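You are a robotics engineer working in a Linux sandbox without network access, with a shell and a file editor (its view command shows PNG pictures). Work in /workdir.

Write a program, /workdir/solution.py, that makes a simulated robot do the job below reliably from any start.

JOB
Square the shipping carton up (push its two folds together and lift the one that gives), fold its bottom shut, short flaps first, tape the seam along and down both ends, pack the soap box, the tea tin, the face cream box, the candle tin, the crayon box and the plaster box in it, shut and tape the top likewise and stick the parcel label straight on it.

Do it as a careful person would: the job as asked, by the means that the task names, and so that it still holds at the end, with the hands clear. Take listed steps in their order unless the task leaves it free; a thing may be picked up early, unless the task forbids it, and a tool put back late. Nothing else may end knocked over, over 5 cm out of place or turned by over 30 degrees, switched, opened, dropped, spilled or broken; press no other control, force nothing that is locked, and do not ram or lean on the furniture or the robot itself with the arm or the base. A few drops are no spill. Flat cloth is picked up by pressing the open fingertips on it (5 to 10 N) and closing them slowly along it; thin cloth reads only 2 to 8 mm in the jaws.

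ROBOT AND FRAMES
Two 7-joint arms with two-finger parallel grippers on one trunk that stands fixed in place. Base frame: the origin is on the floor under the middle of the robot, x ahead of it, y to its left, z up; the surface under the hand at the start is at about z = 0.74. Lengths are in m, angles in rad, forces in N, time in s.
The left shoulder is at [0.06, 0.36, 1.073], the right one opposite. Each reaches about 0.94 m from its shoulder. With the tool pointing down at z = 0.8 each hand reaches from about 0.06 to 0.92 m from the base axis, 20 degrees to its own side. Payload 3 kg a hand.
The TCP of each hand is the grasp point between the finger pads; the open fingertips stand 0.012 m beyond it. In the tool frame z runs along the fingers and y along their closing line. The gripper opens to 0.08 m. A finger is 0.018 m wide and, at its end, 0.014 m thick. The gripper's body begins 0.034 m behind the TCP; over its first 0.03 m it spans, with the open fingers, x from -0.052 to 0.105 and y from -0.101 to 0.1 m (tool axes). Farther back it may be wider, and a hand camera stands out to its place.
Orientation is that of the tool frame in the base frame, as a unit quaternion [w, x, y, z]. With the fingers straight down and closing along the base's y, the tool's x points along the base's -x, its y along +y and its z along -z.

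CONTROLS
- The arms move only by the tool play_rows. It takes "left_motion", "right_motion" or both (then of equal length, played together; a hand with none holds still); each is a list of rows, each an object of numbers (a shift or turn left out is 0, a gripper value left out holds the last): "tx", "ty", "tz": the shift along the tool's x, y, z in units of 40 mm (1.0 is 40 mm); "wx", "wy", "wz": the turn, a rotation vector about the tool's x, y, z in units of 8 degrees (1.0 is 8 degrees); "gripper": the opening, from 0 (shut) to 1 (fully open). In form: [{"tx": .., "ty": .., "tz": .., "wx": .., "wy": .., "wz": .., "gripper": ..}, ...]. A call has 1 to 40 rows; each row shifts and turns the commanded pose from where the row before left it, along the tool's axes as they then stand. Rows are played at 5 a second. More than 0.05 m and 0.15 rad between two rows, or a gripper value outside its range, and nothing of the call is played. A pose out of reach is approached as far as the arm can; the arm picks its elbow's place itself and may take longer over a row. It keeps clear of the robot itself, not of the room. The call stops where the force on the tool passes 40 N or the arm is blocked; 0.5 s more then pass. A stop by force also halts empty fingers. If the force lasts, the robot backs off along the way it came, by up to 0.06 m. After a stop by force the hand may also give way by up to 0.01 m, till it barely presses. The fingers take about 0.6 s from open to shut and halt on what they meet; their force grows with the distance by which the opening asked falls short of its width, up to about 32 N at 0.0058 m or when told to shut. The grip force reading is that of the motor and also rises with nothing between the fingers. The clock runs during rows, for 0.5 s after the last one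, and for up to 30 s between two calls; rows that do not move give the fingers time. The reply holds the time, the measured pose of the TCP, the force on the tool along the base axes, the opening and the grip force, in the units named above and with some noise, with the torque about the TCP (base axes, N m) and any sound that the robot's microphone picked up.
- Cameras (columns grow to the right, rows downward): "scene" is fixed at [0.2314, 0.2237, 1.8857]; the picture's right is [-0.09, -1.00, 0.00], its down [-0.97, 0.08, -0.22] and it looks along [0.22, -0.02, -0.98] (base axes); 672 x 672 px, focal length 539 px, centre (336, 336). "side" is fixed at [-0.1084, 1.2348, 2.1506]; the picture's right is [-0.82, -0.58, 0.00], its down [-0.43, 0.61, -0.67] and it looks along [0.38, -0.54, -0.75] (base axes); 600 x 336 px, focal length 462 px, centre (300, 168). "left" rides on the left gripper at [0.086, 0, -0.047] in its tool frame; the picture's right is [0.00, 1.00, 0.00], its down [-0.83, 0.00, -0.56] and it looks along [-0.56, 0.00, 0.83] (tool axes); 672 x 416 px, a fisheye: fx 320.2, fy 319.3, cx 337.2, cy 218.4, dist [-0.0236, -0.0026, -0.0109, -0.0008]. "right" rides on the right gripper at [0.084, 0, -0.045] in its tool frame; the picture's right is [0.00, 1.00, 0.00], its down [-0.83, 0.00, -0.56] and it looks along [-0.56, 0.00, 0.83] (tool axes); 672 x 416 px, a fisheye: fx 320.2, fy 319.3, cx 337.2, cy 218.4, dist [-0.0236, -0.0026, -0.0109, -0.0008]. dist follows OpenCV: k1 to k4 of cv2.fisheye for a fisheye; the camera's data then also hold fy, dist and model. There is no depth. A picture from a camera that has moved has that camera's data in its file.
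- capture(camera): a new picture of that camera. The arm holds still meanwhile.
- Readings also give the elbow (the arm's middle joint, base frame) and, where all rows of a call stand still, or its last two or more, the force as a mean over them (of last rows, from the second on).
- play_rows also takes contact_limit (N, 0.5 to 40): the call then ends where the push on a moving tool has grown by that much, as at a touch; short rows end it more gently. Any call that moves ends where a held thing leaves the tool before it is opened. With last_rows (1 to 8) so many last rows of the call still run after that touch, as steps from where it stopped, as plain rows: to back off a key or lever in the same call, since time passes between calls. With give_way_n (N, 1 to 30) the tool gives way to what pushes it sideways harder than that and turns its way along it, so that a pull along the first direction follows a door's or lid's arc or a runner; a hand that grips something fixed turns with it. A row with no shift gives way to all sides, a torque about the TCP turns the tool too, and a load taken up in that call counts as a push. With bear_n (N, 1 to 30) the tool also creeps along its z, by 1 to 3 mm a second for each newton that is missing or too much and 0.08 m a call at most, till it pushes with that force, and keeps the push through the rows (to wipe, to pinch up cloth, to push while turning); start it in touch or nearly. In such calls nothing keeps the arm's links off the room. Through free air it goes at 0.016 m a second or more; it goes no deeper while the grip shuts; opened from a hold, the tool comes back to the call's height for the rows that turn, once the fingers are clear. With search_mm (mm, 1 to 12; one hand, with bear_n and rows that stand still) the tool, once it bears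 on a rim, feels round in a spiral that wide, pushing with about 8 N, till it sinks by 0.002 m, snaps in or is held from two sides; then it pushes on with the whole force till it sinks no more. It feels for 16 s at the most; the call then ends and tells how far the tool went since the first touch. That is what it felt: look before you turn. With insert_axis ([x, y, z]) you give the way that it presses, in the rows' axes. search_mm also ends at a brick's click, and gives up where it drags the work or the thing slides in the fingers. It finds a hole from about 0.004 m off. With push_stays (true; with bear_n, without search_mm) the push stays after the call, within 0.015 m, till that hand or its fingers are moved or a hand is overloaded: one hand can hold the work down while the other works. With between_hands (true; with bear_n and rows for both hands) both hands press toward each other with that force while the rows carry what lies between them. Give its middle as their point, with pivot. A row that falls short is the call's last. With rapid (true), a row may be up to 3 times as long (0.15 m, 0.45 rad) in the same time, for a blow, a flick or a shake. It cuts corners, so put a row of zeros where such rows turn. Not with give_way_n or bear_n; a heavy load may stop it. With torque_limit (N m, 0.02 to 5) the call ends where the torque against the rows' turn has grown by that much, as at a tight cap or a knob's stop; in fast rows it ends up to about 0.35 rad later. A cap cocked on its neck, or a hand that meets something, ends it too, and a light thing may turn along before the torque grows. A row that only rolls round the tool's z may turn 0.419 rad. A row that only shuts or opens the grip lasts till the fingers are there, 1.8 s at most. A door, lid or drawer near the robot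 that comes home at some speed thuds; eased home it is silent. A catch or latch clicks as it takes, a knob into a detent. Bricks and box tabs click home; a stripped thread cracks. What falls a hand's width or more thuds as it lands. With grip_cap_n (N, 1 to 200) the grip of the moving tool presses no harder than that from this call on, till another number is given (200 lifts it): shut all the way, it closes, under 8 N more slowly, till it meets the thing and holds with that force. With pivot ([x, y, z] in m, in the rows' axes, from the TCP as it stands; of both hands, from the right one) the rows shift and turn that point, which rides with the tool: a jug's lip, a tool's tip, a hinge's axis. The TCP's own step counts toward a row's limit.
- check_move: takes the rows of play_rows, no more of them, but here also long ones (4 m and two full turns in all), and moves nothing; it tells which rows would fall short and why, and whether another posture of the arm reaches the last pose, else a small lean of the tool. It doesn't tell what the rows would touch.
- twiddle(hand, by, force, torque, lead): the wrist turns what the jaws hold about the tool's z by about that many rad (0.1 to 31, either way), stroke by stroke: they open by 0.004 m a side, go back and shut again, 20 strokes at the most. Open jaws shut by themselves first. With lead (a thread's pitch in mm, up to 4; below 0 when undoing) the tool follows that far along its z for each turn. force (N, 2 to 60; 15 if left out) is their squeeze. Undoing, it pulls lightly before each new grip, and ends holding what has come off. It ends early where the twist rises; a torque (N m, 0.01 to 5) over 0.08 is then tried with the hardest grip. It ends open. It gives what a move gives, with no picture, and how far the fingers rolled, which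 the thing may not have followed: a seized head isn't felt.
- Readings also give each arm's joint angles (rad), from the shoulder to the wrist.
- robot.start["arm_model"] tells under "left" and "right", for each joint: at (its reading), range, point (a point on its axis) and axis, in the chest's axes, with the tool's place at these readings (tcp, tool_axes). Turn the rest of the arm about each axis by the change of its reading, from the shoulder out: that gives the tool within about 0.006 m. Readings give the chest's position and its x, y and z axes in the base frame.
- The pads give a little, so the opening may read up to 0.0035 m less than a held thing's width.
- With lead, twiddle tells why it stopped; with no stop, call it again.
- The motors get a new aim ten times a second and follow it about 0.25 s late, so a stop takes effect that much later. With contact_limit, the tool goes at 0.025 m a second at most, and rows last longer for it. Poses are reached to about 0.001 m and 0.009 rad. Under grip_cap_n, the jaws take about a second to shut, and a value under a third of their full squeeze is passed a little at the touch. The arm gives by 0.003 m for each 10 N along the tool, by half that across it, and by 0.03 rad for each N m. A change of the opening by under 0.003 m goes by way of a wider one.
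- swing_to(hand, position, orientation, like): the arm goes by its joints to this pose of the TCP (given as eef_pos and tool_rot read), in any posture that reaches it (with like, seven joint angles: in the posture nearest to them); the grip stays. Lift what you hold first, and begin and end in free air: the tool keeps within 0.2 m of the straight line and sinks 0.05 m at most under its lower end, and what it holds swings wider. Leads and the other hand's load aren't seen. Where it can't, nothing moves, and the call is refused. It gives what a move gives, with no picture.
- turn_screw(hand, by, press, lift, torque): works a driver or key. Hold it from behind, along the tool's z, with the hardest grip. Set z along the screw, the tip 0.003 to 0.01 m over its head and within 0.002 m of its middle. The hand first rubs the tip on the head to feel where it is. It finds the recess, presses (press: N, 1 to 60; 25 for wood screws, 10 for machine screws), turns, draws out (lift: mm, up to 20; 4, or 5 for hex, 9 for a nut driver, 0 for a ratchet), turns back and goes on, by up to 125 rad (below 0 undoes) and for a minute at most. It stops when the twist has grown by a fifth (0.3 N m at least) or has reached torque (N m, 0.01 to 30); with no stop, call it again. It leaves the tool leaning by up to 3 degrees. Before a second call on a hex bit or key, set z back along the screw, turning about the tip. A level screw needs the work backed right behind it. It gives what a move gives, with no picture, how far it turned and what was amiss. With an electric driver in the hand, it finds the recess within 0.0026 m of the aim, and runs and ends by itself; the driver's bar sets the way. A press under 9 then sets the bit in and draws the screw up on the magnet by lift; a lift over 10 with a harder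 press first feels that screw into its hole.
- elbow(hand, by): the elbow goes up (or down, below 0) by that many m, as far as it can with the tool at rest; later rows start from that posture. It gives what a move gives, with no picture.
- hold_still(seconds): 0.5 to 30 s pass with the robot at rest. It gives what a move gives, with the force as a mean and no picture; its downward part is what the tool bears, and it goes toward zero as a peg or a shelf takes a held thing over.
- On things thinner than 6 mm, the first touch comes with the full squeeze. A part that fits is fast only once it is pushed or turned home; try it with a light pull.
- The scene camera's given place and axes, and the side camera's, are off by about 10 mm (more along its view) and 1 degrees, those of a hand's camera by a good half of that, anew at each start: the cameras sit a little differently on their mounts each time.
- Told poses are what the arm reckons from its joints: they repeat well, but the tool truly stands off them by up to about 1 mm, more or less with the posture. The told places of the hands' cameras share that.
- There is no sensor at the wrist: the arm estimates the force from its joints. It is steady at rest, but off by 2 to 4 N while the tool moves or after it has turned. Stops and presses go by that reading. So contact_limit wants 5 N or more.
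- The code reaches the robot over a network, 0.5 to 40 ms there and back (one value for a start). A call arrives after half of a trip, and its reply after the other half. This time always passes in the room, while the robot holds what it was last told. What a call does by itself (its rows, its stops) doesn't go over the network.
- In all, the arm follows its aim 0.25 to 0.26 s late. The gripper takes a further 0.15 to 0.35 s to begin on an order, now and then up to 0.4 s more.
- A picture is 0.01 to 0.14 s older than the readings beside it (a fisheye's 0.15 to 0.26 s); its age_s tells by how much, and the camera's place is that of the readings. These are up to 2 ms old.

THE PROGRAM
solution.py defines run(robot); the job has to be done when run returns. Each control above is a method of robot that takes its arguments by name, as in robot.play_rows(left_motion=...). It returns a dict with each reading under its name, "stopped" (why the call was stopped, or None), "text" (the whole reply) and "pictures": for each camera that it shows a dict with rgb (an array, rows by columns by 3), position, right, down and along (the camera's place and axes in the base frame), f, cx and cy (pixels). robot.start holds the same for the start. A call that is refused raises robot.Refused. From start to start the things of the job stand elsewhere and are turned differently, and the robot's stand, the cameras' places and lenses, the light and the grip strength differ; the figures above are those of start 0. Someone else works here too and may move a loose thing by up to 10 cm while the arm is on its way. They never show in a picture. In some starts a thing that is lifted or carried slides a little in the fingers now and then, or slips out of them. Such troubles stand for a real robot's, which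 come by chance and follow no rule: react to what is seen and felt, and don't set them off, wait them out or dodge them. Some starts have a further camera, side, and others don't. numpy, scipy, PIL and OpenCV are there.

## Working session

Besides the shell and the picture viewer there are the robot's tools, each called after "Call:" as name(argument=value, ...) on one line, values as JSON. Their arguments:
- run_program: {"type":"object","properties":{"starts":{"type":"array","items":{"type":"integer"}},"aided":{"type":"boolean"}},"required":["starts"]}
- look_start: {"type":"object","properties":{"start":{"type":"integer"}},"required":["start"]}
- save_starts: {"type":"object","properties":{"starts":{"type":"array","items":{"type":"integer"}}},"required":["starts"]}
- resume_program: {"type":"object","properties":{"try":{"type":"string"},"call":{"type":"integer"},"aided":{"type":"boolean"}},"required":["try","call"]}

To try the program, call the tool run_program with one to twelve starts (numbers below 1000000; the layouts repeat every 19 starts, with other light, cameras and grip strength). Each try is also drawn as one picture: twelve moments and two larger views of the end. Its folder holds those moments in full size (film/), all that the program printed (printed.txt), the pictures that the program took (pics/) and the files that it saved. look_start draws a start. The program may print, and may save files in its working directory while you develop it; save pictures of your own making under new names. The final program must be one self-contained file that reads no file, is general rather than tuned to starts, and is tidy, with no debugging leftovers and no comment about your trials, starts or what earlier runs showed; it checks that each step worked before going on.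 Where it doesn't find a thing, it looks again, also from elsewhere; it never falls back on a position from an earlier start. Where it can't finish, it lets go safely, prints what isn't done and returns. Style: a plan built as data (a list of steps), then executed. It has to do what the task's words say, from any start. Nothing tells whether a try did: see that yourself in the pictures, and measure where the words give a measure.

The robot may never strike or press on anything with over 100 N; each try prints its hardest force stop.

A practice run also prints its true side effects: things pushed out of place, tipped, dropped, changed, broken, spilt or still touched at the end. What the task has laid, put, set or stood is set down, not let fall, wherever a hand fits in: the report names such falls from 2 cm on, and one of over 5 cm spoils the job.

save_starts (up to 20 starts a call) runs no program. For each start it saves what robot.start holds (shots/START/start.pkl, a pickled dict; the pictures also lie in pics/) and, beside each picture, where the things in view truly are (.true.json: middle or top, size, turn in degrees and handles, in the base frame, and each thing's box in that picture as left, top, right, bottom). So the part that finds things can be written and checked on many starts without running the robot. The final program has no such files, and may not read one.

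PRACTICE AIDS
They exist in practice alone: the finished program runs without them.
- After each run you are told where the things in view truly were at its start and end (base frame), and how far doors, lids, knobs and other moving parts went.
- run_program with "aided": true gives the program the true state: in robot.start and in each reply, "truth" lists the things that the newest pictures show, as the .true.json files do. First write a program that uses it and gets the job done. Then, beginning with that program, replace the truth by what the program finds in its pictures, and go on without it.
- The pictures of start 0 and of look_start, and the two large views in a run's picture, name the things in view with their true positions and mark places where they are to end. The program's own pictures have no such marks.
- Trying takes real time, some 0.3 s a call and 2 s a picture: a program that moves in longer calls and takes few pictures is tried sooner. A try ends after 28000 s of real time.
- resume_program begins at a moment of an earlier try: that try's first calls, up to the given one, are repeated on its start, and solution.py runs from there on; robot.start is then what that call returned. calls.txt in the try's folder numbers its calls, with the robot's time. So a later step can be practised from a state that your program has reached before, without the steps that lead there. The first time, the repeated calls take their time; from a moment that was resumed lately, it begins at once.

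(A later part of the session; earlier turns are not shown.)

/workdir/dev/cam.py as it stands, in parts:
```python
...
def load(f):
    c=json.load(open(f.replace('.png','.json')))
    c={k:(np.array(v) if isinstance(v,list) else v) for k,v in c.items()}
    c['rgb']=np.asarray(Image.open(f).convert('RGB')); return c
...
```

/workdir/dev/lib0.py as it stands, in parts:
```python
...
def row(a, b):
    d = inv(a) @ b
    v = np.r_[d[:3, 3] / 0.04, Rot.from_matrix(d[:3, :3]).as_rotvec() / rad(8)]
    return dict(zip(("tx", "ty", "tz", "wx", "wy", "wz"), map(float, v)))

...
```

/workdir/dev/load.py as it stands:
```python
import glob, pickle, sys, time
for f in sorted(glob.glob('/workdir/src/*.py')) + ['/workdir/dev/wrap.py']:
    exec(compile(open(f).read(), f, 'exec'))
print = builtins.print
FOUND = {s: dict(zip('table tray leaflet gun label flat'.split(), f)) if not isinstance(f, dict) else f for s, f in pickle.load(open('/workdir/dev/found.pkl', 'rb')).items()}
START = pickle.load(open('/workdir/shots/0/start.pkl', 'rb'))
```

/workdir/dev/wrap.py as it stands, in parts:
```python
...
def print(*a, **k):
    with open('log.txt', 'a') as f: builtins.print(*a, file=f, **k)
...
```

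```bash
cd /workdir
python3 - <<'E'
import pickle
L=pickle.load(open('/workdir/dev/layouts.pkl','rb'))
for n,e in L[13].items(): print(e)
E
grep -h "'name'" runs/013_start13/log.txt | cut -c1-330 | grep carton; cat /tmp/l4.py | head -60
```

```text
{'name': 'shipping carton', 'centre': [0.583, 0.21, 0.742], 'size': [0.24, 0.101, 0.004], 'yaw': -90.0, 'tilt': 0, 'foot_top_z': [0.74, 0.743]}
{'name': 'soap box', 'centre': [0.805, 0.63, 0.758], 'size': [0.075, 0.048, 0.028], 'yaw': -57.0, 'tilt': 0, 'foot_top_z': [0.744, 0.772], 'box': [229, 266, 259, 304]}
{'name': 'shipping carton inside', 'top': [0.538, 0.21, 0.828], 'size': [0.228, 0.158], 'yaw': -90.0}
{'name': 'tea tin', 'centre': [0.855, 0.544, 0.765], 'size': [0.05, 0.05, 0.042], 'yaw': -40.0, 'tilt': 0, 'foot_top_z': [0.744, 0.786], 'box': [220, 238, 241, 261]}
{'name': 'face cream box', 'centre': [0.905, 0.457, 0.765], 'size': [0.048, 0.048, 0.042], 'yaw': -64.0, 'tilt': 0, 'foot_top_z': [0.744, 0.786], 'box': [208, 206, 231, 232]}
{'name': 'candle tin', 'centre': [0.731, 0.587, 0.761], 'size': [0.052, 0.052, 0.034], 'yaw': -95.0, 'tilt': 0, 'foot_top_z': [0.744, 0.778], 'box': [265, 258, 285, 282]}
{'name': 'crayon box', 'centre': [0.781, 0.5, 0.754], 'size': [0.078, 0.045, 0.02], 'yaw': -62.0, 'tilt': 0, 'foot_top_z': [0.744, 0.764], 'box': [249, 222, 274, 255]}
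{'name': 'plaster box', 'centre': [0.831, 0.414, 0.757], 'size': [0.07, 0.044, 0.026], 'yaw': -56.0, 'tilt': 0, 'foot_top_z': [0.744, 0.77], 'box': [237, 195, 261, 223]}
{'name': 'parcel label', 'centre': [0.632, -0.33, 0.815], 'size': [0.076, 0.114, 0.0], 'yaw': -90.0, 'tilt': 0, 'foot_top_z': [0.814, 0.816], 'box': [313, 36, 342, 49]}
{'name': 'shipping carton back top flap', 'centre': [0.677, 0.04, 0.752], 'handles': [[0.712, 0.04, 0.752]], 'moves': 'turns', 'axis': [0.0, 1.0, 0.0], 'pivot': [0.634, 0.04, 0.752], 'now': 0.0, 'shut_open': [90.0, 0.0], 'box': [295, 96, 324, 147]}
{'name': 'shipping carton back wall', 'centre': [0.583, 0.04, 0.752], 'moves': 'turns', 'axis': [-1.0, 0.0, 0.0], 'pivot': [0.583, -0.08, 0.75], 'now': 178.0, 'shut_open': [90.0, 0.0], 'box': [320, 97, 351, 150]}
{'name': 'shipping carton left bottom flap', 'centre': [0.493, 0.245, 0.749], 'handles': [[0.458, 0.218, 0.75]], 'moves': 'turns', 'axis': [0.0, -1.0, 0.03], 'pivot': [0.536, 0.245, 0.749], 'now': 0.0, 'shut_open': [90.0, 0.0], 'box': [349, 150, 377, 196]}
{'name': 'blue tape gun', 'centre': [0.598, -0.175, 0.769], 'size': [0.307, 0.125, 0.058], 'yaw': 0.0, 'tilt': 0, 'foot_top_z': [0.74, 0.798], 'handles': [[0.504, -0.192, 0.769]], 'box': [296, 59, 375, 93]}
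{'name': 'shipping carton left wall', 'centre': [0.583, 0.245, 0.749], 'moves': 'turns', 'axis': [-1.0, 0.0, 0.0], 'pivot': [0.583, 0.16, 0.75], 'now': 2.0, 'shut_open': [90.0, 0.0], 'box': [318, 147, 350, 195]}
{'name': 'shipping carton back bottom flap', 'centre': [0.489, 0.04, 0.752], 'handles': [[0.454, 0.001, 0.752]], 'moves': 'turns', 'axis': [0.0, -1.0, 0.0], 'pivot': [0.532, 0.04, 0.752], 'now': 0.0, 'shut_open': [90.0, 0.0], 'box': [351, 100, 377, 151]}
{'name': 'shipping carton front bottom flap', 'centre': [0.489, 0.21, 0.742], 'handles': [[0.454, 0.249, 0.742]], 'moves': 'turns', 'axis': [0.0, 1.0, 0.0], 'pivot': [0.532, 0.21, 0.742], 'now': 0.0, 'shut_open': [90.0, 0.0], 'box': [351, 149, 378, 197]}
{'name': 'shipping carton', 'centre': [0.452, 0.267, 0.876], 'size': [0.24, 0.101, 0.004], 'yaw': -89.0, 'tilt': 90, 'foot_top_z': [0.826, 0.927]}
{'name': 'shipping carton inside', 'top': [0.539, 0.268, 0.921], 'size': [0.228, 0.158], 'yaw': -89.0}
{'name': 'shipping carton right bottom flap', 'centre': [0.541, 0.144, 0.966], 'handles': [[0.513, 0.145, 1.001]], 'moves': 'turns', 'axis': [-1.0, 0.01, 0.0], 'pivot': [0.541, 0.144, 0.923], 'now': 0.1, 'shut_open': [90.0, 0.0]}
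{'name': 'shipping carton left bottom flap', 'centre': [0.537, 0.388, 0.966], 'handles': [[0.565, 0.387, 1.001]], 'moves': 'turns', 'axis': [1.0, -0.01, 0.0], 'pivot': [0.537, 0.388, 0.923], 'now': 0.0, 'shut_open': [90.0, 0.0]}
{'name': 'shipping carton right wall', 'centre': [0.541, 0.144, 0.876], 'moves': 'turns', 'axis': [0.0, 0.0, 1.0], 'pivot': [0.456, 0.147, 0.876], 'now': 88.4, 'shut_open': [90.0, 0.0]}
{'name': 'shipping carton left wall', 'centre': [0.537, 0.388, 0.876], 'moves': 'turns', 'axis': [0.0, 0.0, 1.0], 'pivot': [0.622, 0.385, 0.876], 'now': 88.4, 'shut_open': [90.0, 0.0]}
{'name': 'shipping carton back bottom flap', 'centre': [0.626, 0.265, 0.97], 'handles': [[0.626, 0.226, 1.005]], 'moves': 'turns', 'axis': [0.01, -1.0, 0.0], 'pivot': [0.626, 0.265, 0.927], 'now': 0.0, 'shut_open': [90.0, 0.0]}
{'name': 'shipping carton front bottom flap', 'centre': [0.452, 0.267, 0.97], 'handles': [[0.452, 0.306, 1.005]], 'moves': 'turns', 'axis': [-0.01, 1.0, 0.0], 'pivot': [0.452, 0.267, 0.927], 'now': 0.1, 'shut_open': [90.0, 0.0]}
{'name': 'shipping carton right top flap', 'centre': [0.541, 0.144, 0.787], 'handles': [[0.541, 0.144, 0.752]], 'moves': 'turns', 'axis': [1.0, -0.01, 0.0], 'pivot': [0.541, 0.144, 0.83], 'now': -0.0, 'shut_open': [90.0, 0.0]}
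exec(open('/workdir/dev/load.py').read())
class R: start=START
g=Rig(R); arm=g.arms['right']
A=((.15, .05, -33), (.14, -.065, -33), (.13, .01, -33), (.02, .01, -10), (-.12, .01, 50), (-.13, 0, 53),(-.13, -.078, 53))
for tilt in (35,50):
 GRIP=shift(0.045, 0, 0.010) @ turn(Y, -tilt) @ axes(-Z, X)
 for Rr in (.5,.58,.66):
  for rim in (UPRIGHT_RIM,):
    for d in (-145,-130,-115,-100,-85,-70,-55):
        az=48
        C=level(.06+Rr*cos(az),-.36+Rr*sin(az),rim,az+d)
        path=[C@gun_pose(*a)@GRIP for a in A]
        Q=arm.postures(path[0]); 
        if not len(Q): continue
        Q=Q[::4]; tr,m=arm.follow(Q,steps(path[0],path)); s=g.strain('right',tr,m); ok=s<.11
        if not ok.any(): continue
        q3=np.abs(tr[...,2]).max(0); k=np.argmin(s*10+q3)
        print(tilt,Rr,d,'n',ok.sum(),(s<.01).sum(),'best %.2f'%s[k],tr[0,k].round(1),tr[-1,k].round(1))
```

```bash
cd /workdir; ls -la . src dev runs | head -150
```

```text
.:
total 56
drwxr-xr-x  8 agent agent 4096 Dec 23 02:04 .
drwxr-xr-x 22 root  root  4096 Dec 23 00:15 ..
-rwxr-xr-x  1 agent agent  173 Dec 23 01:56 build
drwxr-xr-x  2 agent agent 4096 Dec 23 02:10 dev
drwxr-xr-x  2 agent agent 4096 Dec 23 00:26 pics
drwxr-xr-x 60 agent agent 4096 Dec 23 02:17 runs
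drwxr-xr-x 21 agent agent 4096 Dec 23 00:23 shots
-rw-r--r--  1 agent agent 8191 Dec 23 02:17 solution.py
drwxr-xr-x  2 agent agent 4096 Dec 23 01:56 src
drwxr-xr-x  3 agent agent 4096 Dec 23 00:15 start0

dev:
total 228
drwxr-xr-x 2 agent agent  4096 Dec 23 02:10 .
drwxr-xr-x 8 agent agent  4096 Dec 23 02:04 ..
-rw-r--r-- 1 agent agent  2814 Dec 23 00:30 cam.py
-rw-r--r-- 1 agent agent  1616 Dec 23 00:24 e1.py
-rw-r--r-- 1 agent agent  2494 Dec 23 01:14 e10.py
-rw-r--r-- 1 agent agent  1401 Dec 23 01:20 e11.py
-rw-r--r-- 1 agent agent  1646 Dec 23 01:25 e12.py
-rw-r--r-- 1 agent agent  1115 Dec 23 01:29 e13.py
-rw-r--r-- 1 agent agent  1272 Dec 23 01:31 e14.py
-rw-r--r-- 1 agent agent   954 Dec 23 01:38 e15.py
-rw-r--r-- 1 agent agent  1623 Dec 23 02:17 e16.py
-rw-r--r-- 1 agent agent  1640 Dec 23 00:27 e2.py
-rw-r--r-- 1 agent agent  2373 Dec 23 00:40 e3.py
-rw-r--r-- 1 agent agent   799 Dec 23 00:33 e4.py
-rw-r--r-- 1 agent agent  1615 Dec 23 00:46 e5.py
-rw-r--r-- 1 agent agent  1050 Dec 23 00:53 e6.py
-rw-r--r-- 1 agent agent  1789 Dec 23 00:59 e7.py
-rw-r--r-- 1 agent agent  1177 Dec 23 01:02 e8.py
-rw-r--r-- 1 agent agent  2795 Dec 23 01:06 e9.py
-rw-r--r-- 1 agent agent  2725 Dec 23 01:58 fake.py
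-rw-r--r-- 1 agent agent 12870 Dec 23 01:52 found.pkl
-rw-r--r-- 1 agent agent  7316 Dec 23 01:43 kin.py
-rw-r--r-- 1 agent agent  3375 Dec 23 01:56 known.py
-rwxr-xr-x 1 agent agent    98 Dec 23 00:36 last
-rw-r--r-- 1 agent agent   960 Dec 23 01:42 lay.py
-rw-r--r-- 1 agent agent 83011 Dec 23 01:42 layouts.pkl
-rw-r--r-- 1 agent agent  6568 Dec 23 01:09 lib0.py
-rw-r--r-- 1 agent agent   412 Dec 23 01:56 load.py
-rwxr-xr-x 1 agent agent   841 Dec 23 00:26 mont.py
-rw-r--r-- 1 agent agent  2129 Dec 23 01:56 wrap.py
-rw-r--r-- 1 agent agent  4759 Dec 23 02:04 x1.py

runs:
total 240
drwxr-xr-x 60 agent agent 4096 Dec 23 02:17 .
drwxr-xr-x  8 agent agent 4096 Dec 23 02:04 ..
drwxr-xr-x  4 agent agent 4096 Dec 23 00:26 002_start6
drwxr-xr-x  4 agent agent 4096 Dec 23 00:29 003_start6
drwxr-xr-x  4 agent agent 4096 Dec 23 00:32 004_start6
drwxr-xr-x  4 agent agent 4096 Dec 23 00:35 005_start0
drwxr-xr-x  4 agent agent 4096 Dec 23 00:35 005_start1
drwxr-xr-x  4 agent agent 4096 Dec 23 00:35 005_start12
drwxr-xr-x  4 agent agent 4096 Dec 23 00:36 005_start17
drwxr-xr-x  4 agent agent 4096 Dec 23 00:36 005_start18
drwxr-xr-x  4 agent agent 4096 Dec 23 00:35 005_start2
drwxr-xr-x  4 agent agent 4096 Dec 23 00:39 006_start13
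drwxr-xr-x  4 agent agent 4096 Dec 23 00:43 007_start13
drwxr-xr-x  4 agent agent 4096 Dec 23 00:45 008_start13
drwxr-xr-x  4 agent agent 4096 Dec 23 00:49 009_start13
drwxr-xr-x  3 agent agent 4096 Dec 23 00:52 010_start13
drwxr-xr-x  3 agent agent 4096 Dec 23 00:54 011_start13
drwxr-xr-x  3 agent agent 4096 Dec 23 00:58 012_start13
drwxr-xr-x  4 agent agent 4096 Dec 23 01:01 013_start13
drwxr-xr-x  4 agent agent 4096 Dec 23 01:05 014_start13
drwxr-xr-x  4 agent agent 4096 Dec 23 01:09 015_start13
drwxr-xr-x  4 agent agent 4096 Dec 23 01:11 016_start13
drwxr-xr-x  4 agent agent 4096 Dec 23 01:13 017_start13
drwxr-xr-x  3 agent agent 4096 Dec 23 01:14 018_start13
drwxr-xr-x  4 agent agent 4096 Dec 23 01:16 019_start13
drwxr-xr-x  4 agent agent 4096 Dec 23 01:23 020_start13
drwxr-xr-x  4 agent agent 4096 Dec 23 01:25 021_start13
drwxr-xr-x  4 agent agent 4096 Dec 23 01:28 022_start13
drwxr-xr-x  4 agent agent 4096 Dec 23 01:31 023_start13
drwxr-xr-x  4 agent agent 4096 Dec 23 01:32 024_start13
drwxr-xr-x  4 agent agent 4096 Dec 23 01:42 025_start19
drwxr-xr-x  4 agent agent 4096 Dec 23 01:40 025_start20
drwxr-xr-x  4 agent agent 4096 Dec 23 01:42 025_start21
drwxr-xr-x  4 agent agent 4096 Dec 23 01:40 025_start22
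drwxr-xr-x  4 agent agent 4096 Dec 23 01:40 025_start23
drwxr-xr-x  4 agent agent 4096 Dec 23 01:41 025_start24
drwxr-xr-x  4 agent agent 4096 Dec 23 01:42 025_start25
drwxr-xr-x  4 agent agent 4096 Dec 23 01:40 025_start26
drwxr-xr-x  4 agent agent 4096 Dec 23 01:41 025_start27
drwxr-xr-x  4 agent agent 4096 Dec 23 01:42 025_start28
drwxr-xr-x  4 agent agent 4096 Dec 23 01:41 025_start29
drwxr-xr-x  4 agent agent 4096 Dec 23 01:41 025_start30
drwxr-xr-x  4 agent agent 4096 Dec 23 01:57 026_start12
drwxr-xr-x  4 agent agent 4096 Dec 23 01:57 026_start18
drwxr-xr-x  4 agent agent 4096 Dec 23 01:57 026_start4
drwxr-xr-x  4 agent agent 4096 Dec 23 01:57 026_start6
drwxr-xr-x  4 agent agent 4096 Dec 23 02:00 027_start12
drwxr-xr-x  4 agent agent 4096 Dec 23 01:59 027_start18
drwxr-xr-x  4 agent agent 4096 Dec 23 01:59 027_start4
drwxr-xr-x  4 agent agent 4096 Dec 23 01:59 027_start6
drwxr-xr-x  4 agent agent 4096 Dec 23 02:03 028_start12
drwxr-xr-x  4 agent agent 4096 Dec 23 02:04 028_start4
drwxr-xr-x  4 agent agent 4096 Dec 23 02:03 028_start6
drwxr-xr-x  4 agent agent 4096 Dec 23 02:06 029_start12
drwxr-xr-x  4 agent agent 4096 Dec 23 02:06 029_start4
drwxr-xr-x  4 agent agent 4096 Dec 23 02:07 029_start6
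drwxr-xr-x  4 agent agent 4096 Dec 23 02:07 029_start8
drwxr-xr-x  4 agent agent 4096 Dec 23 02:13 030_start13
drwxr-xr-x  4 agent agent 4096 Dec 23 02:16 031_start13
drwxr-xr-x  4 agent agent 4096 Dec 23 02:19 032_start13

src:
total 68
drwxr-xr-x 2 agent agent  4096 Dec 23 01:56 .
drwxr-xr-x 8 agent agent  4096 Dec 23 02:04 ..
-rw-r--r-- 1 agent agent  5193 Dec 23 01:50 a_base.py
-rw-r--r-- 1 agent agent 18253 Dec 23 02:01 b_arm.py
-rw-r--r-- 1 agent agent 12989 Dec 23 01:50 c_view.py
-rw-r--r-- 1 agent agent  3673 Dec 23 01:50 d_find.py
-rw-r--r-- 1 agent agent   902 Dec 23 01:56 e_room.py
-rw-r--r-- 1 agent agent  4590 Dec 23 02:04 f_job.py
```

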